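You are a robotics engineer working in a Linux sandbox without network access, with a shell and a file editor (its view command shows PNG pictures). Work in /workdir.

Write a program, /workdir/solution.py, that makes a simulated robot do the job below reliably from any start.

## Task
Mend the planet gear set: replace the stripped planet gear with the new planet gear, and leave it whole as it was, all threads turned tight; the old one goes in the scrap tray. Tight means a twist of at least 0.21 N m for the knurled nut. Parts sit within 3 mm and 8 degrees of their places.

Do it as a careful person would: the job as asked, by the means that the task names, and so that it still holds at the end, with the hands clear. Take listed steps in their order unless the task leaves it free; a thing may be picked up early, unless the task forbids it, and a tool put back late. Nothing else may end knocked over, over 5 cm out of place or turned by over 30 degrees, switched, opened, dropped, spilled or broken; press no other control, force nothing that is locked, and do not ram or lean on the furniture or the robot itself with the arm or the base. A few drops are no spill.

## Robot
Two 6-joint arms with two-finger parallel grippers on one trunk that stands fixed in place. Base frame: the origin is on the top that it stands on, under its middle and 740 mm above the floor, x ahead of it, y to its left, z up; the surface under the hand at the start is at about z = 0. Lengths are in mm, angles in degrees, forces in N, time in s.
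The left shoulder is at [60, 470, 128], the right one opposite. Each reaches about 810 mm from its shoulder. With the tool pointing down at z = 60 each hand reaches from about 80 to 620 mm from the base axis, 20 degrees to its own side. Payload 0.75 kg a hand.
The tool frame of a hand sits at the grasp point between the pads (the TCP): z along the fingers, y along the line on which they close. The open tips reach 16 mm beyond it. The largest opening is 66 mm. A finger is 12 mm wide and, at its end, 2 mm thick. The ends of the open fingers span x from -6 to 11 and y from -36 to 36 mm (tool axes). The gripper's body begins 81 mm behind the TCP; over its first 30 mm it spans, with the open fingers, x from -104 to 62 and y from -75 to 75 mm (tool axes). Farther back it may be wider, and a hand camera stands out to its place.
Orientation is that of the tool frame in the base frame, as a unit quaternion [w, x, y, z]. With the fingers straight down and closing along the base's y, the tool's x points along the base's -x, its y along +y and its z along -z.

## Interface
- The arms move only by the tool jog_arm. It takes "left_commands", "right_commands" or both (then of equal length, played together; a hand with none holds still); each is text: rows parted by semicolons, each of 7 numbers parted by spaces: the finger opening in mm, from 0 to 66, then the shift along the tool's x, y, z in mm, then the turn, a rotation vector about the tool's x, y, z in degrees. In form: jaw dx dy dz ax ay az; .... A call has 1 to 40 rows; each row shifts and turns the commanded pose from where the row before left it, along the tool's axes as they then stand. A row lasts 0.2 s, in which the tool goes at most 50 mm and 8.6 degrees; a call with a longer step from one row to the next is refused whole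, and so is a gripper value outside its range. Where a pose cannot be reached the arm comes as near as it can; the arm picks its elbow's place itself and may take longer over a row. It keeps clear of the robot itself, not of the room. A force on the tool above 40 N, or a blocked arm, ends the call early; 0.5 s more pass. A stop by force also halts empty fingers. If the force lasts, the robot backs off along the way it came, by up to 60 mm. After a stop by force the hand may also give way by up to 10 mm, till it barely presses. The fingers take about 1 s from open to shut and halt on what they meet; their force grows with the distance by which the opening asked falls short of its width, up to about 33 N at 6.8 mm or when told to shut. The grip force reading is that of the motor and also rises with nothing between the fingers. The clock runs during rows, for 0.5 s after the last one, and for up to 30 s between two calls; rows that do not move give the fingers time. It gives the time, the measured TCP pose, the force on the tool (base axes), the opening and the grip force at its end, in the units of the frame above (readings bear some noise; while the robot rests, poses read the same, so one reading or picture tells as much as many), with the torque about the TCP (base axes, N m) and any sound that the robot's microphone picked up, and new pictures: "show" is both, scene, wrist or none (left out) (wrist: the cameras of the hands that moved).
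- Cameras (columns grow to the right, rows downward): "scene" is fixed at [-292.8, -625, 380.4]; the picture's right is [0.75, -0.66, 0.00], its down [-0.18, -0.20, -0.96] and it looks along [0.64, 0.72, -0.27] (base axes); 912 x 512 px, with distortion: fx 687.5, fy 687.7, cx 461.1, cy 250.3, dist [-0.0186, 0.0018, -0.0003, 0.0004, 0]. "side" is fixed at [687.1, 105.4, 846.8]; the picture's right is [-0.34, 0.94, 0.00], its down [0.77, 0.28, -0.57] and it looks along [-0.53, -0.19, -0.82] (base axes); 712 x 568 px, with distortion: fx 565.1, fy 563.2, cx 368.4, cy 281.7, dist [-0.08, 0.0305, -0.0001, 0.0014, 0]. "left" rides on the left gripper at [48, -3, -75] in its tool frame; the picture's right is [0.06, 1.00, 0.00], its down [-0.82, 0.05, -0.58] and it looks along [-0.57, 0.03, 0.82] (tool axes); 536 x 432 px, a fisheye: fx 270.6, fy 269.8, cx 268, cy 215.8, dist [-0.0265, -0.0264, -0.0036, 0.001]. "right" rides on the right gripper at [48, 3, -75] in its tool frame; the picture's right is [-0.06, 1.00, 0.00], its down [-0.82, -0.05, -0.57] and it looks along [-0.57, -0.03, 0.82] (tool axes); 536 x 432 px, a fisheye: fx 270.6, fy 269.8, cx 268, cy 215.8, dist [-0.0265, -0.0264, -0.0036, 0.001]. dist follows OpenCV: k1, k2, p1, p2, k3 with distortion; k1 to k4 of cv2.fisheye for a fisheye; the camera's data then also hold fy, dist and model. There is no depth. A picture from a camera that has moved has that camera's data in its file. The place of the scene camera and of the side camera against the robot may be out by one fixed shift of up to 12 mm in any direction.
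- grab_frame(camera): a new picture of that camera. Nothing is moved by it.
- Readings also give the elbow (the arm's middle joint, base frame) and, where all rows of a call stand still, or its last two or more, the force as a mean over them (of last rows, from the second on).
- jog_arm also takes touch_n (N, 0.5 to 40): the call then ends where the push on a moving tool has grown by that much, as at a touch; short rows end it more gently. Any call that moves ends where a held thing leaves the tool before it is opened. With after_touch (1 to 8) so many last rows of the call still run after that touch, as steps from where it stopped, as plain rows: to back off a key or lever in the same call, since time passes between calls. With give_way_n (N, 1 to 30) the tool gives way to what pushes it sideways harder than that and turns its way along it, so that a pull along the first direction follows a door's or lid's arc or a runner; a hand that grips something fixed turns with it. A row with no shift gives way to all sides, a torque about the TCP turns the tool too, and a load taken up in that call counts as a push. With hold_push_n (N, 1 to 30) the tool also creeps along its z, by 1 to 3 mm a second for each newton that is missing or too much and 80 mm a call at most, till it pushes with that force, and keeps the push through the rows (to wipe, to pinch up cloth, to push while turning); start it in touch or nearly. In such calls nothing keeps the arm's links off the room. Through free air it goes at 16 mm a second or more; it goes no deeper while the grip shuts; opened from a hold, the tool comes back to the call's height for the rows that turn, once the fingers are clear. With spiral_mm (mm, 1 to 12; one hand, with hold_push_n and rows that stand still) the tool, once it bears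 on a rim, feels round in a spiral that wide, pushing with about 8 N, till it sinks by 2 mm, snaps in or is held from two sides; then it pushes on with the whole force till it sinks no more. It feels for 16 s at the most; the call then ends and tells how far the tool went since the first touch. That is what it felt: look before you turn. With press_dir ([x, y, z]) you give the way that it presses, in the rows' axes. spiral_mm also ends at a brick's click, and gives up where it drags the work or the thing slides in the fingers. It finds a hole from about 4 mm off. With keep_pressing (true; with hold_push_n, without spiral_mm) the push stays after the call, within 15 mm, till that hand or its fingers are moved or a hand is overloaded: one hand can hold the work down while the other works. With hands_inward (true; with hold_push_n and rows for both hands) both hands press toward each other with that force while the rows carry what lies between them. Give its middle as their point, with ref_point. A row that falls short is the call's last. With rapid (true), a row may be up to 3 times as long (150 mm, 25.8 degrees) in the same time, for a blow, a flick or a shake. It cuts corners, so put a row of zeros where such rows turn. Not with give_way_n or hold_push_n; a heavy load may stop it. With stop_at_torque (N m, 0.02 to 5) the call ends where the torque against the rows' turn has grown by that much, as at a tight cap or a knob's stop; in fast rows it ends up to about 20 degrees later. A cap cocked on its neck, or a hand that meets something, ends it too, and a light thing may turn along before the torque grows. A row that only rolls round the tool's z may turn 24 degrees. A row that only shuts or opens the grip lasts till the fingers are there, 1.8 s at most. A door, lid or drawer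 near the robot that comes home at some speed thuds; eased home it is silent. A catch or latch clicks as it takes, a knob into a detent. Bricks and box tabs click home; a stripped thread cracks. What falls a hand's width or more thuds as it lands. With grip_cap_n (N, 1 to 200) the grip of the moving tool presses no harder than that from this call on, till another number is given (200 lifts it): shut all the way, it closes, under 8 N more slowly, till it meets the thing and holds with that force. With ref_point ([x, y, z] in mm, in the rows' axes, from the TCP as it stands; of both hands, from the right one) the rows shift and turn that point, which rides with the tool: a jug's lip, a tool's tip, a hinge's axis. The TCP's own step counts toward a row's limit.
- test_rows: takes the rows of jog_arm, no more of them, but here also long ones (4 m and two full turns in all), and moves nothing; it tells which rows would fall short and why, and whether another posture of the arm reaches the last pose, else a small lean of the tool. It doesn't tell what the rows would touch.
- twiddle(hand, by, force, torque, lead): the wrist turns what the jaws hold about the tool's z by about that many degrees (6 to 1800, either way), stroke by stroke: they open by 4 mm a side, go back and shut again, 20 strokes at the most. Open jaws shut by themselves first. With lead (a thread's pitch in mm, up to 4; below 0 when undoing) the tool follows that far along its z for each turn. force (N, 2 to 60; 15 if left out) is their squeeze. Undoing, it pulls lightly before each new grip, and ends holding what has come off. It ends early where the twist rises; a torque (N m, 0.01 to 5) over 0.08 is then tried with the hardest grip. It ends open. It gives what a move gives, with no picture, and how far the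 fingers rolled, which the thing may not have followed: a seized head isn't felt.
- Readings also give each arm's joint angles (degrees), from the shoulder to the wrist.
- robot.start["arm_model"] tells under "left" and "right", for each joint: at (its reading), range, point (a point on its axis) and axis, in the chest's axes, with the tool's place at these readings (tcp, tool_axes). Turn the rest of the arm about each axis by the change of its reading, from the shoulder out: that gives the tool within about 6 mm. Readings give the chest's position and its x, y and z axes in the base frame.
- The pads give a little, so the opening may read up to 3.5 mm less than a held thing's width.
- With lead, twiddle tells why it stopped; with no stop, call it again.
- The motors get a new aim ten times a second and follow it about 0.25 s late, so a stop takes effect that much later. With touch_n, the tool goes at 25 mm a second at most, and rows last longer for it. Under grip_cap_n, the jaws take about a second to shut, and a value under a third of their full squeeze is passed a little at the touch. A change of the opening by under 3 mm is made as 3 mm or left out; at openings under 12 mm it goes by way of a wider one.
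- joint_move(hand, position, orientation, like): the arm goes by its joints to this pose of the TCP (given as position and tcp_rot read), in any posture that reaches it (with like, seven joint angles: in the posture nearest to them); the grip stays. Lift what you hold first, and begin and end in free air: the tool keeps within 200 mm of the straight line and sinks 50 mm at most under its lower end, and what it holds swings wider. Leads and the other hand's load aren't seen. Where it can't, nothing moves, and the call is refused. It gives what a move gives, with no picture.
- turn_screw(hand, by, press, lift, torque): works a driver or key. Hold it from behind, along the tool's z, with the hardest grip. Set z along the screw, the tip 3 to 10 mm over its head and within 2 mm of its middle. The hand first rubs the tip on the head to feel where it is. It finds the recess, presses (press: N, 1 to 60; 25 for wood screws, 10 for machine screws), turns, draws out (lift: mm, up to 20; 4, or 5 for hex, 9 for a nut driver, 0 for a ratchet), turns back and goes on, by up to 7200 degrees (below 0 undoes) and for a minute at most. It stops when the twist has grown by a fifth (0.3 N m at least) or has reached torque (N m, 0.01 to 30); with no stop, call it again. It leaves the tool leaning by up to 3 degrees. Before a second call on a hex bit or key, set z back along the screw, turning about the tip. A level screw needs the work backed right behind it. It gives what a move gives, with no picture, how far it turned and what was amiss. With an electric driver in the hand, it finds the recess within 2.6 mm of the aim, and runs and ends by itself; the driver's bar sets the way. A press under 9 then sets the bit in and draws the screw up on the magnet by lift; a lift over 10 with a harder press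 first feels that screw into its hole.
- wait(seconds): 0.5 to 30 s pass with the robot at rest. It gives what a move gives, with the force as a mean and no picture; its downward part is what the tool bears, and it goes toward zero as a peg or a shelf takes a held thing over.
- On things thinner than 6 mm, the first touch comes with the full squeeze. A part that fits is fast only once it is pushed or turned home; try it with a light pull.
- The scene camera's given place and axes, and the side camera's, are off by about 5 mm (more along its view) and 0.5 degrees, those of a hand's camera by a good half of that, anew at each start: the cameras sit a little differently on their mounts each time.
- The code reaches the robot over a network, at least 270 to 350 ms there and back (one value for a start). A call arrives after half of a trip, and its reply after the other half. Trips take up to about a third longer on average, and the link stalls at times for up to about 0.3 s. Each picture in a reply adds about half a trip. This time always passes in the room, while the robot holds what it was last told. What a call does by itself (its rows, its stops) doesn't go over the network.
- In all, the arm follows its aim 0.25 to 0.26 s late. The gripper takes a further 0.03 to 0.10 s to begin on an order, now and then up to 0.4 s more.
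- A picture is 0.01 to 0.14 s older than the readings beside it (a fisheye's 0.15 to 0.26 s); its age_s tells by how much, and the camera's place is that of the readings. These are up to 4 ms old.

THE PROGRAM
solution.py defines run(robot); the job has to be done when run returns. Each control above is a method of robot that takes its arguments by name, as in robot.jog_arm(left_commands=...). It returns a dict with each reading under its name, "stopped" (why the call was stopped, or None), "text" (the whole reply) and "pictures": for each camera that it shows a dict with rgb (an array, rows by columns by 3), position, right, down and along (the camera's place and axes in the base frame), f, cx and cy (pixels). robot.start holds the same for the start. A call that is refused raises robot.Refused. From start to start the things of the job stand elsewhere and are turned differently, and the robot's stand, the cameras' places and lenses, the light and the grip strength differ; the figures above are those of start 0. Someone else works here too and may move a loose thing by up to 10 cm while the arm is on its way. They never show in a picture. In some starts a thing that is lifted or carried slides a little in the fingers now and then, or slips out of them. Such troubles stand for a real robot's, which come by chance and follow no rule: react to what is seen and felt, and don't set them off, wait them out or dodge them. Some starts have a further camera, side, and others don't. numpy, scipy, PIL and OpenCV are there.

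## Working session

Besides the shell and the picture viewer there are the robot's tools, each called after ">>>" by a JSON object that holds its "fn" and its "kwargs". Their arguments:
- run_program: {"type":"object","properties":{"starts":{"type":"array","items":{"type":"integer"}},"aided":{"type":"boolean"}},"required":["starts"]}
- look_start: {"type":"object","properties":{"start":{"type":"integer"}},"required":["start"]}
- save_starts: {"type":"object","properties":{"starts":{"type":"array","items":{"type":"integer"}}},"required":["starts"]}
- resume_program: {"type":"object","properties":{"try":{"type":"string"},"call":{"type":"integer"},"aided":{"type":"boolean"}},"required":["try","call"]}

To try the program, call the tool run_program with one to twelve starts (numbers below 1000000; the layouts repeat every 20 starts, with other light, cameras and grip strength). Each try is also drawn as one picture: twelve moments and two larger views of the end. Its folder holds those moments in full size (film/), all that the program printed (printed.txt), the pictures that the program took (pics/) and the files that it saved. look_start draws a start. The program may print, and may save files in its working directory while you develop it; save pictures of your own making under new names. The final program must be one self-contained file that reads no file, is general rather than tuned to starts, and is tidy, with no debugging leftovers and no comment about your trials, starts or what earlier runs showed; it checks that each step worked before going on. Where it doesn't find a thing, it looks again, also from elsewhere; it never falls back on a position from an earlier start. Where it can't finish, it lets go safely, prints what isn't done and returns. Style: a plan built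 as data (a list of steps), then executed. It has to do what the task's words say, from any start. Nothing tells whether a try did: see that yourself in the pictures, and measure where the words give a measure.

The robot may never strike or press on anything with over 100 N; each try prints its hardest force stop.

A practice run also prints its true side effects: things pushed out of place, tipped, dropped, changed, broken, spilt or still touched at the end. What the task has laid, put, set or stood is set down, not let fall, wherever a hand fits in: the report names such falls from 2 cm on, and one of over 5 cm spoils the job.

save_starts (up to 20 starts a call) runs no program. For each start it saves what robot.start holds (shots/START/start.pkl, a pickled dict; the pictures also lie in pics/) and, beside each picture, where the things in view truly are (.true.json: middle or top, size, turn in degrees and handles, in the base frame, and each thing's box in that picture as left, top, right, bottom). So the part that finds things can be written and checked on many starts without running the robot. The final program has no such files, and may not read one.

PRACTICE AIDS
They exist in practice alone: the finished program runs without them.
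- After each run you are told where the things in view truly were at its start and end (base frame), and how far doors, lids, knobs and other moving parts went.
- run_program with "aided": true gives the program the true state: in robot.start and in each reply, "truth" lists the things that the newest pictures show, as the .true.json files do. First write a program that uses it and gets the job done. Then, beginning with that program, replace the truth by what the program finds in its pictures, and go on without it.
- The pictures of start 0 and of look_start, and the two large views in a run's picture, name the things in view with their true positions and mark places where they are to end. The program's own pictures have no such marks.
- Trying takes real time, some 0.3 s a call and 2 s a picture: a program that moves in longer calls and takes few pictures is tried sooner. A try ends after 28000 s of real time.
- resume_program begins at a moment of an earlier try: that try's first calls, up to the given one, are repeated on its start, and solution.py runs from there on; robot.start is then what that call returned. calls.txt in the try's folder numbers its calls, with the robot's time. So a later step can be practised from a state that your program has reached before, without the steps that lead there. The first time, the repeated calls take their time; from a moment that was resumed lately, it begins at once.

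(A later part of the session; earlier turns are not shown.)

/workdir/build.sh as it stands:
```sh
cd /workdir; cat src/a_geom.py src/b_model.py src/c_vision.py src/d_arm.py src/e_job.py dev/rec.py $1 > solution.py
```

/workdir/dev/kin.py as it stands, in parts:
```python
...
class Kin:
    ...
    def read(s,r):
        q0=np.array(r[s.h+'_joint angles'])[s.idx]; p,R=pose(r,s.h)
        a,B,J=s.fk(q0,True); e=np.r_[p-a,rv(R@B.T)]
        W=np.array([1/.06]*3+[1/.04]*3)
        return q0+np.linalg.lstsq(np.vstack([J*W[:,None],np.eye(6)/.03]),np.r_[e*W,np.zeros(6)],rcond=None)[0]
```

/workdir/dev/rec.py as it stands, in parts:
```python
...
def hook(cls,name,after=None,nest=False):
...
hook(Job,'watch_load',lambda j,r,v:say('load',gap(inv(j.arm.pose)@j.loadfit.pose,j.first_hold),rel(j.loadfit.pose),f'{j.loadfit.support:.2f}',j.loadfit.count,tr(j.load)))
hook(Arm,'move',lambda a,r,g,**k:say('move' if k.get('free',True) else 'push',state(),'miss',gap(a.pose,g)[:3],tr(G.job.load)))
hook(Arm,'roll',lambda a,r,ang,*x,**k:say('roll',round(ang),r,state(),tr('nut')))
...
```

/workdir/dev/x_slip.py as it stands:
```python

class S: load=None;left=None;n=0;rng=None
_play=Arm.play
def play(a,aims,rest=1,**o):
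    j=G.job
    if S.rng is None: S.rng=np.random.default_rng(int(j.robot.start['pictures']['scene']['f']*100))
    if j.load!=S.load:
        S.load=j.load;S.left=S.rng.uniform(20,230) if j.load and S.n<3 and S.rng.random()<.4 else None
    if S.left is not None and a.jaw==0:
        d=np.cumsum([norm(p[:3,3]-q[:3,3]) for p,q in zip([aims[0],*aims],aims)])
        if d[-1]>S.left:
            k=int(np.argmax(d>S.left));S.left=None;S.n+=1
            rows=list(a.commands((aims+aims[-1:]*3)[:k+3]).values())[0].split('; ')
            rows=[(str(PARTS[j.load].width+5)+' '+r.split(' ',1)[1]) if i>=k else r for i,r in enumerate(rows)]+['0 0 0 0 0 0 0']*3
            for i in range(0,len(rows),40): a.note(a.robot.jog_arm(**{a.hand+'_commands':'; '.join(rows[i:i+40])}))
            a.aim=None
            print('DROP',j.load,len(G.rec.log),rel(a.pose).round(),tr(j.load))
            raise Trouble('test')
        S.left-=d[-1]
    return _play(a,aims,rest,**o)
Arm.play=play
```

```bash
cd /workdir && sed -n 1,370p src/e_job.py
```

```text
# ---------------------------------------------------------------- the bench

MAST = 52.0  # the radius of the foot of the robot's mast


class Bench:
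    """A map of where the bench top was seen bare, and of how high things may stand elsewhere."""

    CELL, CORNER = 3.0, np.array([-150.0, -600.0])

    def __init__(self):
        self.cells = self.CORNER + self.CELL * np.moveaxis(np.indices((290, 400)), 0, -1)
        self.bare = np.zeros(self.cells.shape[:2], bool)
        self.red = np.zeros(self.bare.shape, np.float32)  # 1 where the tray was last seen, -1 where the bench was

    def pixels(self, view, height):
        return view.pixels(np.dstack([self.cells, np.full(self.bare.shape, height)]))

    def update(self, view, scene):
        eye = view.pose[:3, 3]
        slant = norm(self.cells - eye[:2], axis=2) / eye[2]
        pixels = self.pixels(view, 0)
        green = view.sample(pixels, view.tinted("green")) > 0
        covered = view.shows(pixels) & ~green & (slant < 0.7) & self.bare
        if covered.any():
            covered[covered] = view.trace(pixels[covered], scene)[0] < 0
        self.bare = (self.bare | green & (slant < 2)) & ~binary_opening(covered, np.ones((5, 5)))

    def clear(self, pose, radius):
        self.bare |= norm(self.cells - pose[:2, 3], axis=2) < radius

    def tray(self, view):
        """The tray's pose, from the red in this picture and in earlier ones; None if too little of it has shown."""
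        red, green = (view.sample(self.pixels(view, TRAY_RIM[2]), view.tinted(tint)) > 0 for tint in ("red", "green"))
        self.red[red], self.red[green] = 1, -1
        around, best = self.cells[:71, :71] - self.cells[35, 35], (0.4, None)
        for yaw in range(-90, 90, 5):
            inside = (abs(around @ yawed(yaw)[:2, :2]) < TRAY_RIM[:2]).all(2)
            cover = cv2.filter2D(self.red, -1, inside / inside.sum(), borderType=cv2.BORDER_CONSTANT)
            if cover.max() > best[0]:
                best = (cover.max(), shift(*self.cells[cover > cover.max() - 0.02].mean(0)) @ yawed(yaw))
        return best[1]

    def heights(self, scene, margin):
        """The height of what stands within margin mm of each cell. What is unknown may rise as a steep ramp."""
        known = np.where(norm(self.cells, axis=2) < MAST, 130.0, 0.0)
        for shape, pose in scene:
            near = norm(self.cells - pose[:2, 3], axis=2) < shape.radius + self.CELL
            eye = pose[:3, 3] + (0, 0, 1e4)
            rays = unit(np.c_[self.cells[near], np.zeros(near.sum())] - eye)
            reach = shape.hit(carry(inv(pose), eye), rays @ pose[:3, :3])[0]
            known[near] = np.maximum(known[near], eye[2] + reach * rays[:, 2])
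        unknown = binary_opening(~self.bare & (maximum_filter(known, 7) == 0), np.ones((5, 5)))
        ahead = self.cells[..., 0]
        run = ahead - np.maximum.accumulate(np.where(unknown, self.CORNER[0], ahead))
        ramps = np.minimum(2 * run, 8 * self.CELL * distance_transform_edt(unknown)).clip(0, 270)
        disc = cv2.getStructuringElement(cv2.MORPH_ELLIPSE, (2 * int(margin / self.CELL) + 1,) * 2)
        return cv2.dilate(np.maximum(known, ramps), disc)

    def under(self, grid, points):
        index = np.clip(np.round((points[..., :2] - self.CORNER) / self.CELL), 0, np.subtract(grid.shape, 1))
        return grid[tuple(np.moveaxis(index.astype(int), -1, 0))]

    def depth(self, heights, points):
        """How deep the deepest of these points lies in what stands on the bench."""
        return (self.under(heights, points) - points[..., 2]).max()


# ---------------------------------------------------------------- the job

SPARE = 14.0  # how much wider than a part the fingers open
HOVER = 32.0  # from how far above its grip a part is looked at
OVERVIEW = 220.0  # the height from which the bench is looked over
MAST_BERTH = 130.0  # how far the hand keeps from the robot's mast
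SEATED = 3.3  # how far above its seat a seated part may seem to be
STROKE = 290.0  # the turn of one stroke on the nut
TIGHT = 0.29  # the twist to be read in N m: the 0.21 that is asked, the wrist's own friction and a margin


class Job:
    """What is known of the things, and what the arms can do with them."""

    def __init__(self, robot):
        self.robot, self.bench = robot, Bench()
        self.arms = [Arm(robot, hand) for hand in ("left", "right")]
        self.arm = None  # the arm at work; the other one is parked
        self.poses, self.seats = {}, {}
        self.mounted = set()  # what is on the carrier
        self.missed = {}  # where the things that have gone missing last were
        self.load = None  # the part in the fingers
        self.first_hold = self.hold = None  # its pose in the tool frame when gripped, and as last seen
        self.retainer_grip = 60.0  # the hand's yaw against the retainer; kept, it goes back the way round it was

    def scene(self, without=()):
        return [(LOOKS[name].shape, pose) for name, pose in self.poses.items() if name not in without]

    def in_tray(self, pose):
        return "tray" in self.poses and (abs((inv(self.poses["tray"]) @ pose)[:2, 3]) < TRAY_FLOOR[:2]).all()

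    # ------------------------------------------------------------ looking

    def look(self, tolerance=np.inf):
        """A picture from the working hand, whose pose is first corrected by the gear set, if that shows."""
        arm = self.arm
        view, tool = arm.view(), arm.pose
        if self.load:
            self.poses[self.load] = tool @ self.hold
        landmarks = sorted(self.mounted - {"nut", "collar", self.load})
        if not landmarks or arm.mount is None:
            return view

        def edges_at(pose):
            return view.edges([(LOOKS[name].shape, pose @ inv(tool) @ self.poses[name]) for name in landmarks],
                              self.scene(without=landmarks))

        doubt = spread([25] * 3 + [6] * 3)
        fit = view.align(edges_at, tool, tool, doubt)
        if fit.support < 0.65 and (arm.sighting is None or fit.count > 100):
            span, yaws = (70, (-10, -5, 0, 5, 10)) if arm.sighting is None else (12, (-2, 0, 2))
            start = view.search(edges_at(tool), tool, span, yaws, (-span / 6, 0, span / 6))
            fit = view.align(edges_at, start, tool, doubt, (8, 6, 4, 3, 2.5, 2))
        self.fit = fit  # DEV
        seen = tool @ inv(fit.pose) @ tool
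        if fit.support > 0.62 and fit.count > 150 and norm(gap(seen, tool)[:3]) < tolerance:
            arm.learn(seen, fit.covariance)
            view.pose = arm.pose @ arm.mount
        if self.load:
            self.poses[self.load] = arm.pose @ self.hold
        if arm.sighting is not None:
            self.bench.update(view, self.scene())
        return view

    def look_at_gear_set(self):
        view = self.look()
        if self.arm.sighting is not self.arm.read:
            raise Trouble("the gear set does not show clearly")
        return view

    def look_over(self, place, roll):
        """A picture from high over a place, or from as near to it as the arm gets."""
        arm = self.arm
        goal = shift(*place[:2, 3], OVERVIEW) @ yawed(arm.heading(place))
        while arm.strain(goal) > 0.94:
            goal = goal @ shift(x=-5)
        self.travel(goal @ yawed(roll) @ DOWN, WIDE)
        return self.look()

    def outlooks(self, near):
        """Pictures from ever more places, beginning over the given one."""
        if near is not None:
            for roll in (0, 120, -120):
                yield self.look_over(near, roll)
        for camera in ("side", "scene"):
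            if camera in self.robot.start["pictures"]:
                yield View(self.robot.grab_frame(camera=camera)["pictures"][camera])
        for y in (-70, -240, 70, 240):
            self.use(min(self.arms, key=lambda arm: arm.strain(shift(200, y))))
            for roll in (-120, 0, 120):
                yield self.look_over(shift(200, y), roll)

    def sightings(self, name, view):
        """The poses in which a picture seems to show a thing, or None for each try; first where it should be."""
        looks, others = LOOKS[name], self.scene(without=[name])
        if name == "tray":
            yield self.bench.tray(view)
            return
        last, solid = self.poses.get(name, self.missed.get(name, np.eye(4))), self.scene(without=[name, "tray"])
        guesses = [shift(x, y, TRAY_FLOOR[2] * self.in_tray(shift(x, y))) @ yawed(yaw_of(last))
                   for x, y in view.patches(looks, solid)]
        if name in self.poses:
            guesses = [last] * int(tilt_of(last) < 45) + sorted(guesses, key=lambda guess: apart(guess, last) > 30)
        for guess in guesses:
            if name in self.missed and name != "retainer":
                yield view.upended(looks, guess, solid)
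            yield view.recognise(looks, guess, 10 + 0.6 * looks.shape.radius * (guess is not last), others)
        if name in self.missed and name == "retainer":
            yield view.recognise(looks, self.seats[name], 60, others)

    def spot(self, name, view, refuted=()):
        """Looks for a thing in a picture, except at the refuted places, and notes its pose."""
        for pose in self.sightings(name, view):
            if pose is not None and norm(pose[:2, 3]) > MAST + 13 and all(apart(pose, p) > 20 for p in refuted):
                self.poses[name] = pose
                self.bench.clear(pose, min(LOOKS[name].shape.radius + 10, 60))
                return True
        return False

    def lose(self, name):
        self.mounted.discard(name)
        self.missed[name] = self.poses.pop(name)

    def find(self, name, refuted=()):
        if name in self.poses:
            return self.poses[name]
        over_pin = name in self.missed and name in PARTS and apart(self.missed[name], self.seats[name]) < 15
        for view in self.outlooks(self.missed.get(name)):
            if over_pin and self.height_on_pin(name, view) or self.spot(name, view, refuted):
                return self.poses[name]
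        raise Trouble(f"the {name} is nowhere to be seen")

    def height_on_pin(self, name, view):
        """How high a part's foot is on its pin or stud; None if it is not seen there."""
        looks, others, part, seat = LOOKS[name], self.scene(without=[name]), PARTS[name], self.seats[name]

        def edges_at(pose):
            return view.edges([(looks.shape, pose)], others)

        if name == "retainer":
            seat = view.search(edges_at(seat), seat, 0, range(-60, 60, 2), (0, 6))
        starts = [at_height(seat, z) for z in np.arange(part.seat, min(part.entry, part.seat + 16), 3)]
        fit = best_of(view.align(edges_at, s, s, spread((0.3, 0.3, 3, 1, 1, 1)), (4, 2.5, 2)) for s in starts)
        self.pinfit = fit, view.likeness(looks, fit.pose, others)  # DEV
        if fit.support < 0.5 or apart(fit.pose, seat) > 2.5 or view.likeness(looks, fit.pose, others) < 0.3:
            return None
        self.poses[name] = at_height(seat, fit.pose[2, 3])
        self.mounted.add(name)
        return fit.pose[2, 3]

    def watch_load(self, view):
        """Notes how the part now sits in the fingers."""
        name, tool = self.load, self.arm.pose
        others, doubt = self.scene(without=[name]), spread((1.5, 0.4, 1.7, 0.5, 2, 2), tool)

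        def edges_at(pose):
            return view.edges([(LOOKS[name].shape, pose)], others)

        starts = [tool @ shift(z=slid) @ self.hold for slid in (0, 3, 6)]
        fit = best_of(view.align(edges_at, s, tool @ self.first_hold, doubt, (8, 6, 4, 2.5, 2)) for s in starts)
        self.loadfit = fit  # DEV
        if fit.support < 0.35 or not self.grips(name):
            raise Trouble(f"the {name} does not sit in the fingers as it should")
        self.poses[name], self.hold = fit.pose, inv(tool) @ fit.pose
        if tilt_of(self.hold) < 2.5:
            self.hold = inv(DOWN) @ levelled(DOWN @ self.hold)

    def grips(self, name):
        return self.arm.jaw == 0 and abs(self.arm.opening - PARTS[name].width) < 3.5

    # ------------------------------------------------------------ moving

    def bulk(self, opening):
        """Points on the underside of the hand and of its load, in tool axes."""
        if self.load:
            shape = LOOKS[self.load].shape
            return np.r_[hand_points(opening), carry(self.hold, shape.points[::3] * (1, 1, 0))]
        return hand_points(opening)

    def travel(self, goal, jaw=None):
        """Takes the working hand to a pose, over whatever stands between."""
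        arm, start = self.arm, self.arm.pose
        heights = self.bench.heights(self.scene(without=[self.load]), margin=9)
        points = np.concatenate([carry(inv(levelled(pose) @ DOWN) @ pose, self.bulk(opening))
                                 for pose, opening in ((start, arm.opening), (goal, jaw or arm.opening))])
        ends = [(*pose[:2, 3], arm.heading(pose) + arm.roll_at(pose)) for pose in (start, goal)]
        way = np.linspace(*ends, 2 + int(norm(np.subtract(*ends)) / 6))
        safe = min(OVERVIEW, 9 + max(self.bench.depth(heights, carry(shift(x, y) @ yawed(yaw) @ DOWN, points))
                                     for x, y, yaw in way))
        off_mast = norm(way[:, :2] + gap(arm.read, start)[:2], axis=1)
        if off_mast.min() < MAST_BERTH and len(way) > 5:
            safe = OVERVIEW
        if start[2, 3] < safe - 3:
            arm.move(arm.aloft(start, safe), pace=15)
        arm.jaw = arm.jaw if jaw is None else jaw
        if off_mast.min() < min(MAST_BERTH, off_mast[0], off_mast[-1]) - 5:
            arm.move(arm.aloft(shift(220, way[:, 1].mean(), 150) @ yawed(way[:, 2].mean()) @ DOWN, OVERVIEW))
        if goal[2, 3] < safe - 3:
            arm.move(arm.aloft(goal, safe))
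        arm.move(goal, pace=15 if goal[2, 3] < safe - 3 else 25)

    def park(self, arm):
        goal = shift(230, 300 * np.sign(arm.chain.shoulder[1]), 250) @ DOWN
        if arm is self.arm:
            self.travel(goal, WIDE)
            self.arm = None
        else:
            arm.move(goal)

    def use(self, arm):
        """Puts this arm to work; the first time, it looks at the gear set to learn where it truly is."""
        if self.arm not in (None, arm):
            self.park(self.arm)
        self.arm = arm
        for roll in (0, 60, -60):
            if arm.sighting is None and self.mounted:
                self.look_over(self.poses["carrier"], roll)
        if arm.sighting is None and self.mounted:
            raise Trouble(f"the {arm.hand} hand cannot make out the gear set")

    def easiest(self, name, tools):
        """Of these poses of the hand at a part, the one with the most room and the least turning, or None."""
        arm, points = self.arm, hand_points(PARTS[name].width + SPARE)
        tight, roomy = (self.bench.heights(self.scene(without=[name]), margin) for margin in (3, 15))

        def cost(tool):
            depths = [max(0, self.bench.depth(heights, carry(tool, points))) for heights in (tight, roomy)]
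            roll = arm.roll_at(tool)
            other_grip = name == "retainer" and name not in self.mounted and tool is not tools[0]
            return (1e4 * (abs(roll) > ROLL_LIMIT) + 100 * depths[0] + 5 * depths[1] + 300 * other_grip
                    + 10 * tilt_of(tool) + (abs(roll) + abs(roll - arm.roll_at(arm.pose))) / 10)

        return next(filter(arm.is_allowed, sorted(tools, key=cost)), None)

    def hand_yaws(self, name, place):
        """The yaws under which the hand may hold a part at a place."""
        if name == "retainer":
            return [yaw_of(place) + self.retainer_grip + angle for angle in PIN_ANGLES]
        if PARTS[name] is GEAR and norm(gap(place, self.seats[name])[:3]) < 20:
            inward = bearing(self.poses["carrier"][:2, 3] - place[:2, 3])
            return [min((inward + turned for turned in (0, 25, -25)),
                        key=lambda yaw: abs(wrap(yaw - self.arm.heading(place))) > ROLL_LIMIT)]
        return range(0, 360, 15) if tilt_of(place) < 45 else [yaw_of(place), yaw_of(place) + 180]

    def grip_pose(self, name, yaw, lean=0):
        part, pose, half = PARTS[name], self.poses[name], LOOKS[name].shape.height / 2
        tips = carry(pose, (0, 0, half)) + (0, 0, part.tips - half - tilt_of(pose) / 25 + abs(lean) / 10)
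        return shift(*tips) @ yawed(yaw) @ pitched(lean) @ shift(part.offset, 0, TIP) @ DOWN

    def grip_poses(self, name):
        """The poses in which the hand may take a part; a leaning one gets nearer to the mast."""
        return [self.grip_pose(name, yaw, lean) for lean in ((0,) if name in self.mounted else (0, 18, -18))
                for yaw in self.hand_yaws(name, self.poses[name])]

    def nearest_grip(self, name):
        return min(self.grip_poses(name), key=lambda tool: norm(gap(tool, self.arm.pose)[3:]))

    def placing_pose(self, place, yaw):
        """The pose of the hand, of about this yaw, that brings its load to a place."""
        turned = yaw - yaw_of(place @ inv(self.hold))
        if self.load == "retainer":
            turned -= wrap(turned, 120)
        return place @ yawed(turned) @ inv(self.hold)

    def placing_yaw(self, place):
        tool = self.easiest(self.load, [self.placing_pose(place, yaw) for yaw in self.hand_yaws(self.load, place)])
        if tool is None:
            raise Trouble(f"the hand has no room to put the {self.load} down")
        return yaw_of(tool)

    @staticmethod
    def within_reach(arm, place):
        return arm.reaches(at_height(place, 130 if place[2, 3] > 30 else 85))

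    def room(self, name, height=0):
        """For each cell of the bench, how far it is to anything higher than that, this part aside."""
        return self.bench.CELL * distance_transform_edt(self.bench.heights(self.scene(without=[name]), 0) <= height)

    def free_place(self, name, arms):
        """A roomy place on the bench near the gear set, which these arms reach with ease."""
        cells, room, elbow = self.bench.cells, self.room(name) - LOOKS[name].shape.radius, self.room(name, 110)
        cost = norm(cells - self.poses["carrier"][:2, 3], axis=2) - 4 * room.clip(max=45) - 20 * elbow.clip(max=105)
        cost[(room < 16) | (elbow < 80) | (cells[..., 0] < 70)] = np.inf
        for arm in arms:
            distance = norm(cells - arm.chain.shoulder[:2], axis=2)
            cost += np.where(abs(distance - 390) < 160, 0.5 * np.maximum(distance - 430, 0), np.inf)
        if cost.min() == np.inf:
            raise Trouble(f"there is no room on the bench for the {name}")
        return shift(*cells.reshape(-1, 2)[cost.argmin()])

    # ------------------------------------------------------------ handling

    def shut_on(self, name):
        self.arm.set_jaw(0)
        if not self.grips(name):
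            raise Trouble(f"the fingers did not get hold of the {name}")
        self.load, self.hold = name, inv(self.arm.pose) @ self.poses[name]
        self.hold[1, 3] = 0
        if tilt_of(self.poses[name]) > 45:
            # A part on its rim gets a make-believe foot, such that it is set down aslant and tips onto its face.
            shape, slant = LOOKS[name].shape, 38 if self.arm.pose[2, 0] > 0.1 else -38
            middle = carry(self.hold, (0, 0, shape.height / 2))
```

```bash
cd /workdir && sed -n 371,720p src/e_job.py; cat sum.sh
```

```text
            self.hold = shift(*middle) @ pitched(slant) @ shift(z=shape.radius + 9) @ DOWN
        self.first_hold = self.hold

    def let_go(self):
        arm, name, self.load = self.arm, self.load, None
        if name:
            self.poses[name] = levelled(arm.pose @ self.hold)
            if not self.grips(name):
                self.lose(name)
        arm.relax()
        arm.set_jaw(min(WIDE, max(arm.opening, 20) + SPARE))
        arm.move(raised(arm.pose, np.clip(OVERVIEW - arm.pose[2, 3], 0, HOVER)), pace=10)

    def ease(self, goal, pace):
        """A slow move in which the load may touch something, and has to stay in the fingers."""
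        self.arm.move(goal, pace, free=False)
        if not self.grips(self.load):
            raise Trouble(f"the {self.load} has slipped out of the fingers")

    def comes_up(self, goal, extra=0.0):
        """Raises the hand, aiming up to extra mm beyond; says whether it got there and the carrier stayed down."""
        arm = self.arm
        self.ease(goal, pace=4)
        lag = min(gap(goal, arm.pose)[2], extra)
        if lag > 3.5:
            self.ease(raised(goal, lag), pace=4)
        self.look(tolerance=2.5)
        return arm.sighting is arm.read and gap(goal, arm.pose)[2] < 4.5

    def draw_off(self, name):
        """Draws the held part up till it is clear of its pin or stud. The carrier only stands in its base."""
        start = self.arm.pose
        rise = max(PARTS[name].entry + 6 - (start @ self.hold)[2, 3], 1)
        stages = np.linspace(0, rise, int(np.ceil(rise / 10)) + 1)[1:]
        for _ in range(3):
            if all(self.comes_up(raised(start, stage), extra=6) for stage in stages):
                self.mounted.discard(name)
                return
            self.ease(start, pace=4)
        raise Trouble(f"the {name} sticks")

    def visit(self, name, destination):
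        """Brings the hand best suited to take a part there over that part; says whether any hand can take it."""
        pose = self.poses[name]
        arms = sorted((arm for arm in self.arms if self.within_reach(arm, pose)),
                      key=lambda arm: max(arm.strain(pose), arm.strain(destination))
                      - 0.05 * (arm is self.arm) - self.within_reach(arm, destination))
        for arm in arms:
            self.use(arm)
            tool = self.easiest(name, self.grip_poses(name))
            if tool is not None:
                self.travel(raised(tool, HOVER), WIDE)
                return True
        return False

    def hover_over(self, name, destination):
        """Gets a hand over a part and sees it there, following it if it has been moved."""
        refuted = []
        for _ in range(7):
            pose = self.find(name, refuted[1:])
            if not self.visit(name, destination) or not (
                    self.height_on_pin(name, self.look_at_gear_set()) if name in self.mounted
                    else self.spot(name, self.look(), refuted[1:])):
                self.lose(name)
                refuted.append(pose)
            elif norm(gap(raised(self.nearest_grip(name), HOVER), self.arm.pose)) < 13:
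                return
        raise Trouble(f"no hand can get at the {name}")

    def grasp(self, name):
        """Lowers the hand round the part below it, and shuts it once it has seen the part between the fingers."""
        arm = self.arm
        arm.jaw = PARTS[name].width + SPARE
        arm.move(raised(self.nearest_grip(name), 18), pace=8)
        arm.settle(self.nearest_grip(name))
        view = self.look()
        if name not in self.mounted and tilt_of(self.poses[name]) < 45:
            self.missed.pop(name, None)
            if not self.spot(name, view):
                self.lose(name)
        if name not in self.poses or not arm.is_at(self.nearest_grip(name), 5):
            raise Trouble(f"the {name} is not between the fingers")
        if not arm.is_at(self.nearest_grip(name), 1.2):
            arm.settle(self.nearest_grip(name))
        if name == "retainer":
            self.retainer_grip = yaw_of(self.nearest_grip(name)) - yaw_of(self.poses[name])
        self.shut_on(name)

    def pick_up(self, name, destination):
        self.hover_over(name, destination)
        if name == "nut" and name in self.mounted:
            self.unscrew()
        else:
            self.grasp(name)
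        if name in self.mounted:
            self.draw_off(name)
        else:
            self.ease(raised(self.arm.pose, 10), pace=5)

    def set_down(self, place, yaw):
        name = self.load
        self.ease(raised(self.placing_pose(place, yaw), -2.5), pace=5)
        if (self.arm.pose @ self.hold)[2, 3] > place[2, 3] + 7:
            raise Trouble(f"the {name} does not get down to its place")
        self.let_go()
        self.poses[name] = at_height(self.poses.get(name, place), place[2, 3])
        if not self.spot(name, self.look()):
            self.lose(name)
            raise Trouble(f"the {name} does not lie where it was put")

    def lay_down(self, arms):
        """Sets the load down on the bench, within reach of these arms."""
        name = self.load
        for _ in range(3):
            place = self.free_place(name, arms) @ yawed(yaw_of(self.arm.pose @ self.hold))
            yaw = self.placing_yaw(place)
            self.travel(raised(self.placing_pose(place, yaw), 22))
            self.look()
            if self.bench.under(self.room(name), place[:3, 3]) > LOOKS[name].shape.radius + 10:
                return self.set_down(place, yaw)
        raise Trouble(f"there is no room on the bench for the {name}")

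    def fetch(self, name, destination):
        """Gets a part squarely into a hand that reaches the destination, by way of the bench if need be."""
        for _ in range(4):
            self.pick_up(name, destination)
            reaches = self.within_reach(self.arm, destination)
            if reaches and tilt_of(self.hold) < 10:
                return
            self.lay_down([self.arm] if reaches else self.arms)
        raise Trouble(f"the {name} cannot be gripped squarely")

    def slide_on(self, name, yaw, depth, slack):
        """Brings the load over its pin or stud and lowers it till its foot is within slack of that depth."""
        arm, seat, entry = self.arm, self.seats[name], PARTS[name].entry

        def over(height):
            return self.placing_pose(at_height(seat, height), yaw)

        def sinks_to(height):
            for x, y, twist in ((0, 0, 0), (1.5, 0, 2), (-1.5, 0, -2), (0, 1.5, 4), (0, -1.5, -4)):
                self.ease(nudged(over(height - 3), np.r_[x, y, 0, 0, 0, twist]), pace=3)
                if (arm.pose @ self.hold)[2, 3] < height + slack:
                    return True
            return False

        self.travel(over(entry + 12))
        for _ in range(4):
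            for height, within in ((entry + 6, 3), (entry + 2, 1)):
                self.watch_load(self.look_at_gear_set())
                if tilt_of(self.hold) > 10:
                    raise Trouble(f"the {name} has tipped in the fingers")
                arm.settle(over(height), within)
            steps = np.linspace(entry, depth, int(np.ceil((entry - depth) / 7)) + 1)[1:]
            if apart(arm.pose, over(entry)) < 2 and all(sinks_to(height) for height in steps):
                return
            self.ease(at_height(arm.pose, over(entry + 12)[2, 3]), pace=5)
        raise Trouble(f"the {name} does not go on")

    # ------------------------------------------------------------ the nut

    def grip_nut(self, roll, tips):
        """Takes the nut on the stud anew, with the wrist rolled so far; gives the height of its foot."""
        arm, part = self.arm, PARTS["nut"]
        yaw = arm.heading(self.seats["nut"]) + roll
        if self.load:
            self.load = None
            arm.set_jaw(part.width + SPARE)
        arm.jaw = part.width + SPARE
        arm.roll(roll - arm.roll_at(arm.pose))
        height = self.height_on_pin("nut", self.look_at_gear_set())
        if height is None:
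            raise Trouble("the nut is not on the stud")
        grip = raised(self.grip_pose("nut", yaw), tips - part.tips)
        if arm.pose[2, 3] > grip[2, 3] + 22:
            arm.move(raised(grip, 16), pace=8)
        if not arm.is_at(grip, 1.1):
            arm.settle(grip)
        self.shut_on("nut")
        arm.relax()
        return height

    def unscrew(self):
        """Undoes the nut stroke by stroke. Once it should be off the thread, it is tried with a light pull."""
        arm, rise, level = self.arm, THREAD_PITCH * STROKE / 360, PARTS["nut"].seat
        for _ in range(14):
            seen = self.grip_nut(-STROKE / 2, 1)
            level = np.clip(level, seen - 1.7, seen + 0.2) + rise
            arm.roll(20, 2.5, pace=4)
            arm.roll(STROKE - 20, rise)
            if level > THREAD_START:
                self.hold = self.first_hold = shift(z=self.hold[2, 3]) @ DOWN
                start = arm.pose
                if self.comes_up(raised(start, 8)):
                    return
                self.ease(start, pace=3)
                arm.relax()
        raise Trouble("the nut does not come off")

    def run_down(self):
        """Turns the nut down the thread till it meets the collar."""
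        for _ in range(14):
            near = self.grip_nut(STROKE / 2, -1) < PARTS["nut"].seat + SEATED
            free = self.arm.roll(-STROKE, -THREAD_PITCH * STROKE / 360 - 3, 6 if near else 20, stop_at_torque=0.15)
            if near and not free:
                return
        raise Trouble("the nut does not run down its thread")

    # ------------------------------------------------------------ the steps

    def make_way(self):
        for arm in self.arms:
            self.park(arm)

    def survey(self):
        """Finds the gear set and looks at it from all sides; the stripped gear is the discoloured one."""
        self.poses, self.mounted = {}, set()
        carrier = self.missed["gear set"] = at_height(self.find("gear set"), 0)
        pins = [carrier @ shift(x, y, GEAR.seat) for x, y in PINS]
        self.seats = {name: at_height(carrier, part.seat) for name, part in PARTS.items()}
        self.poses = {"carrier": carrier, **dict(zip(("new gear", "second gear", "third gear"), pins)),
                      **{name: self.seats[name] for name in ("retainer", "collar", "nut")}}
        self.mounted = set(self.poses)
        self.use(min(self.arms, key=lambda arm: arm.strain(carrier)))
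        views = [self.look_over(carrier, roll) for roll in (135, 45, -45, -135)]
        face = np.c_[15 * round_about(np.arange(40.0)), np.full(40, 14)]
        red, _, blue = np.median([[view.sample(view.pixels(carry(pin, face)), view.rgb) for view in views]
                                  for pin in pins], axis=(1, 2)).T
        brown = red / (blue + 1)
        if brown.max() < 1.2 * np.median(brown):
            raise Trouble("the stripped gear cannot be told from the others")
        del self.poses["new gear"]
        self.poses.update(zip(("second gear", "third gear", "old gear"), (pins[k] for k in np.argsort(brown))))
        self.seats["old gear"] = self.seats["new gear"] = self.poses["old gear"]
        self.mounted = set(self.poses)
        for name, view in itertools.product(("tray", "new gear"), views):
            if name not in self.poses:
                self.spot(name, view)

    def take_off(self, name):
        if self.find(name)[2, 3] > 6:
            self.pick_up(name, self.free_place(name, []))
            self.lay_down([self.arm])

    def scrap(self, name):
        tray = self.find("tray")
        if self.in_tray(self.find(name)):
            return
        self.fetch(name, tray)
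        for height in (150, 60, 60, 60):
            place = at_height(self.poses["tray"], TRAY_FLOOR[2])
            yaw = self.placing_yaw(place)
            self.travel(raised(self.placing_pose(place, yaw), height))
            if not self.spot("tray", self.look()):
                self.lose("tray")
                break
            if height < 100 and apart(place, self.poses["tray"]) < 7:
                return self.set_down(place, yaw)
        raise Trouble("the tray is not where it seems to be")

    def put_on(self, name):
        self.fetch(name, self.seats[name])
        self.slide_on(name, self.placing_yaw(self.seats[name]), PARTS[name].seat, slack=2)
        self.let_go()
        height = self.height_on_pin(name, self.look_at_gear_set())
        if height is None or height > PARTS[name].seat + SEATED or abs(gap(self.poses[name], self.seats[name])[5]) > 7:
            raise Trouble(f"the {name} is not on its seat")
        self.poses[name] = self.seats[name]

    def screw_on(self):
        seat = self.seats["nut"]
        self.fetch("nut", seat)
        self.slide_on("nut", self.arm.heading(seat) + STROKE / 2, THREAD_START, slack=7)
        self.mounted.add("nut")
        self.arm.roll(-STROKE, -1)
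        self.run_down()

    def tighten(self):
        """Turns the nut on in small steps, till several readings have shown it tight."""
        if self.grip_nut(20, -3) > PARTS["nut"].seat + SEATED:
            raise Trouble("the nut jams on its thread")
        firm = 0
        for _ in range(25):
            self.arm.roll(-2, rest=3)
            firm += self.arm.twist > TIGHT
            if firm == 4:
                return self.let_go()
        raise Trouble("the nut does not get tight")

    def withdraw(self):
        if self.arm:
            self.park(self.arm)

    def unload(self):
        if self.load and self.load not in self.mounted and self.grips(self.load):
            self.lay_down([self.arm])

    def release(self):
        if self.arm:
            self.let_go()


Step = namedtuple("Step", "words action things", defaults=((),))
PLAN = [
    Step("take the hands out of the cameras' way", Job.make_way),
    Step("find the gear set and its stripped gear", Job.survey),
    Step("find the scrap tray", Job.find, ("tray",)),
    Step("find the new gear", Job.find, ("new gear",)),
    Step("unscrew the nut", Job.take_off, ("nut",)),
    Step("take the collar off", Job.take_off, ("collar",)),
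    Step("take the retainer off", Job.take_off, ("retainer",)),
    Step("put the stripped gear in the scrap tray", Job.scrap, ("old gear",)),
    Step("put the new gear on its pin", Job.put_on, ("new gear",)),
    Step("put the retainer back", Job.put_on, ("retainer",)),
    Step("put the collar back", Job.put_on, ("collar",)),
    Step("screw the nut on", Job.screw_on),
    Step("turn the nut tight", Job.tighten),
    Step("take the hands clear", Job.withdraw),
]
REMEDIES = [Step("lay down what the hand holds", Job.unload), Step("free the hand", Job.release)]
ATTEMPTS = 5


def succeeds(job, step, remedies=()):
    """Tries a step a few times, with the remedies after each failure."""
    for _ in range(ATTEMPTS):
        try:
            step.action(job, *step.things)
            return True
        except (Trouble, job.robot.Refused) as trouble:
            print(f"Trouble when trying to {step.words}: {trouble}")
        for remedy in remedies:
            succeeds(job, remedy)
    return False


def run(robot):
    job = Job(robot)
    for index, step in enumerate(PLAN):
        if not succeeds(job, step, REMEDIES):
            succeeds(job, PLAN[-1])
            print("Not done: " + "; ".join(step.words for step in PLAN[index:]) + ".")
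            return
    print("The gear set is mended.")
# brief of troubles in a batch
for d in /workdir/runs/$1_start*; do echo "== $d"; grep -h "TROUBLE\|##\|REFUSED\|Error" $d/trace.txt | grep -v "torque grew" | awk '{k=$1; if(k!=p||$2=="##")print; if($2!="##")p=k}' | cut -c1-${2:-230} | head -${3:-8}; done
```

```bash
cd /workdir && python - <<'E'
p='dev/rec.py';s=open(p).read()
s=s.replace("hook(Arm,'move',lambda a,r,g,**k:","hook(Arm,'move',lambda a,r,g,*x,**k:")
open(p,'w').write(s)
E
cat > final.sh <<'E'
cd /workdir; python - <<'P'
import re
parts=[open('src/'+n+'.py').read().strip('\n') for n in ('a_geom','b_model','c_vision','d_arm','e_job')]
s='\n\n\n'.join(parts)+'\n'
s=''.join(l for l in s.splitlines(True) if not l.rstrip().endswith('# DEV'))
open('solution.py','w').write(s)
print(len(s.splitlines()),'lines; too long:',[i+1 for i,l in enumerate(s.splitlines()) if len(l)>120])
import ast,collections
names=collections.Counter(re.findall(r'[A-Za-z_]\w*',s))
t=ast.parse(s)
defs=set()
for n in ast.walk(t):
    if isinstance(n,(ast.FunctionDef,ast.ClassDef)): defs.add(n.name)
    if isinstance(n,ast.Name) and isinstance(n.ctx,ast.Store): defs.add(n.id)
    if isinstance(n,ast.Attribute) and isinstance(n.ctx,ast.Store): defs.add(n.attr)
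    if isinstance(n,ast.alias): defs.add(n.asname or n.name)
    if isinstance(n,ast.arg): defs.add(n.arg)
print('unused:',[d for d in defs if names[d]<2])
P
E
sh final.sh; sh build.sh dev/x_slip.py
```

```text
1536 lines; too long: []
unused: []
```

>>> {"fn": "run_program", "kwargs": {"starts": [180], "aided": true}}

```text
start 180: the program ran to its end; ended at 778 s after 398 calls; force stops 1, the hardest at 42 N; side effects: none; picture: runs/030_start180/film.png
truly, at the start (base frame, mm): planet gear middle [334.0, -80.0, 53.0], turned -90.0 degrees; planet gear middle [283.0, -51.0, 53.0], turned -90.0 degrees; planet gear middle [134.0, -170.0, 7.0], turned 123.0 degrees; gear retainer middle [308.0, -80.0, 67.0], turned -90.0 degrees; brass collar middle [300.0, -80.0, 78.0], turned -90.0 degrees; knurled nut middle [300.0, -80.0, 89.0], turned -90.0 degrees; stripped planet gear middle [283.0, -110.0, 53.0], turned -90.0 degrees; scrap scrap tray top [280.0, 150.0, 4.0], turned -90.0 degrees; planet carrier middle [300.0, -80.0, 55.0], turned -90.0 degrees; scrap tray middle [280.0, 150.0, 18.0], turned -90.0 degrees; leaflet middle [590.0, 0.0, 133.0], turned -82.0 degrees
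truly, at the end (base frame, mm): planet gear middle [334.0, -81.0, 53.0], turned -91.0 degrees; planet gear middle [283.0, -50.0, 53.0], turned -85.0 degrees; planet gear middle [283.0, -109.0, 53.0], turned 135.0 degrees; gear retainer middle [309.0, -80.0, 67.0], turned -92.0 degrees; brass collar middle [300.0, -80.0, 78.0], turned -93.0 degrees; knurled nut middle [300.0, -80.0, 89.0], turned 125.0 degrees; stripped planet gear middle [281.0, 148.0, 11.0], turned -32.0 degrees; scrap scrap tray top [280.0, 150.0, 4.0], turned -90.0 degrees; scrap tray middle [280.0, 150.0, 18.0], turned -90.0 degrees; planet carrier middle [300.0, -80.0, 55.0], turned -91.0 degrees
DROP nut 89 [-34.  -0. 119.] T[-151.  -60.   15.] y59 t90 f-6
Trouble when trying to unscrew the nut: test
Trouble when trying to unscrew the nut: the nut is not between the fingers
Trouble when trying to unscrew the nut: stopped in row 4 (right hand): the force on the tool passed its limit at 42 N (the readings are from after the stop); the commanded pose is now the measured one
DROP nut 135 [-122.   -2.   57.] T[-150.  -57.   51.] y56 t90 f30
Trouble when trying to unscrew the nut: test
DROP old gear 210 [-118.   75.  122.] T[-17. -30.  53.] y-90 t0 f46
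Trouble when trying to put the stripped gear in the scrap tray: test
The gear set is mended.
```

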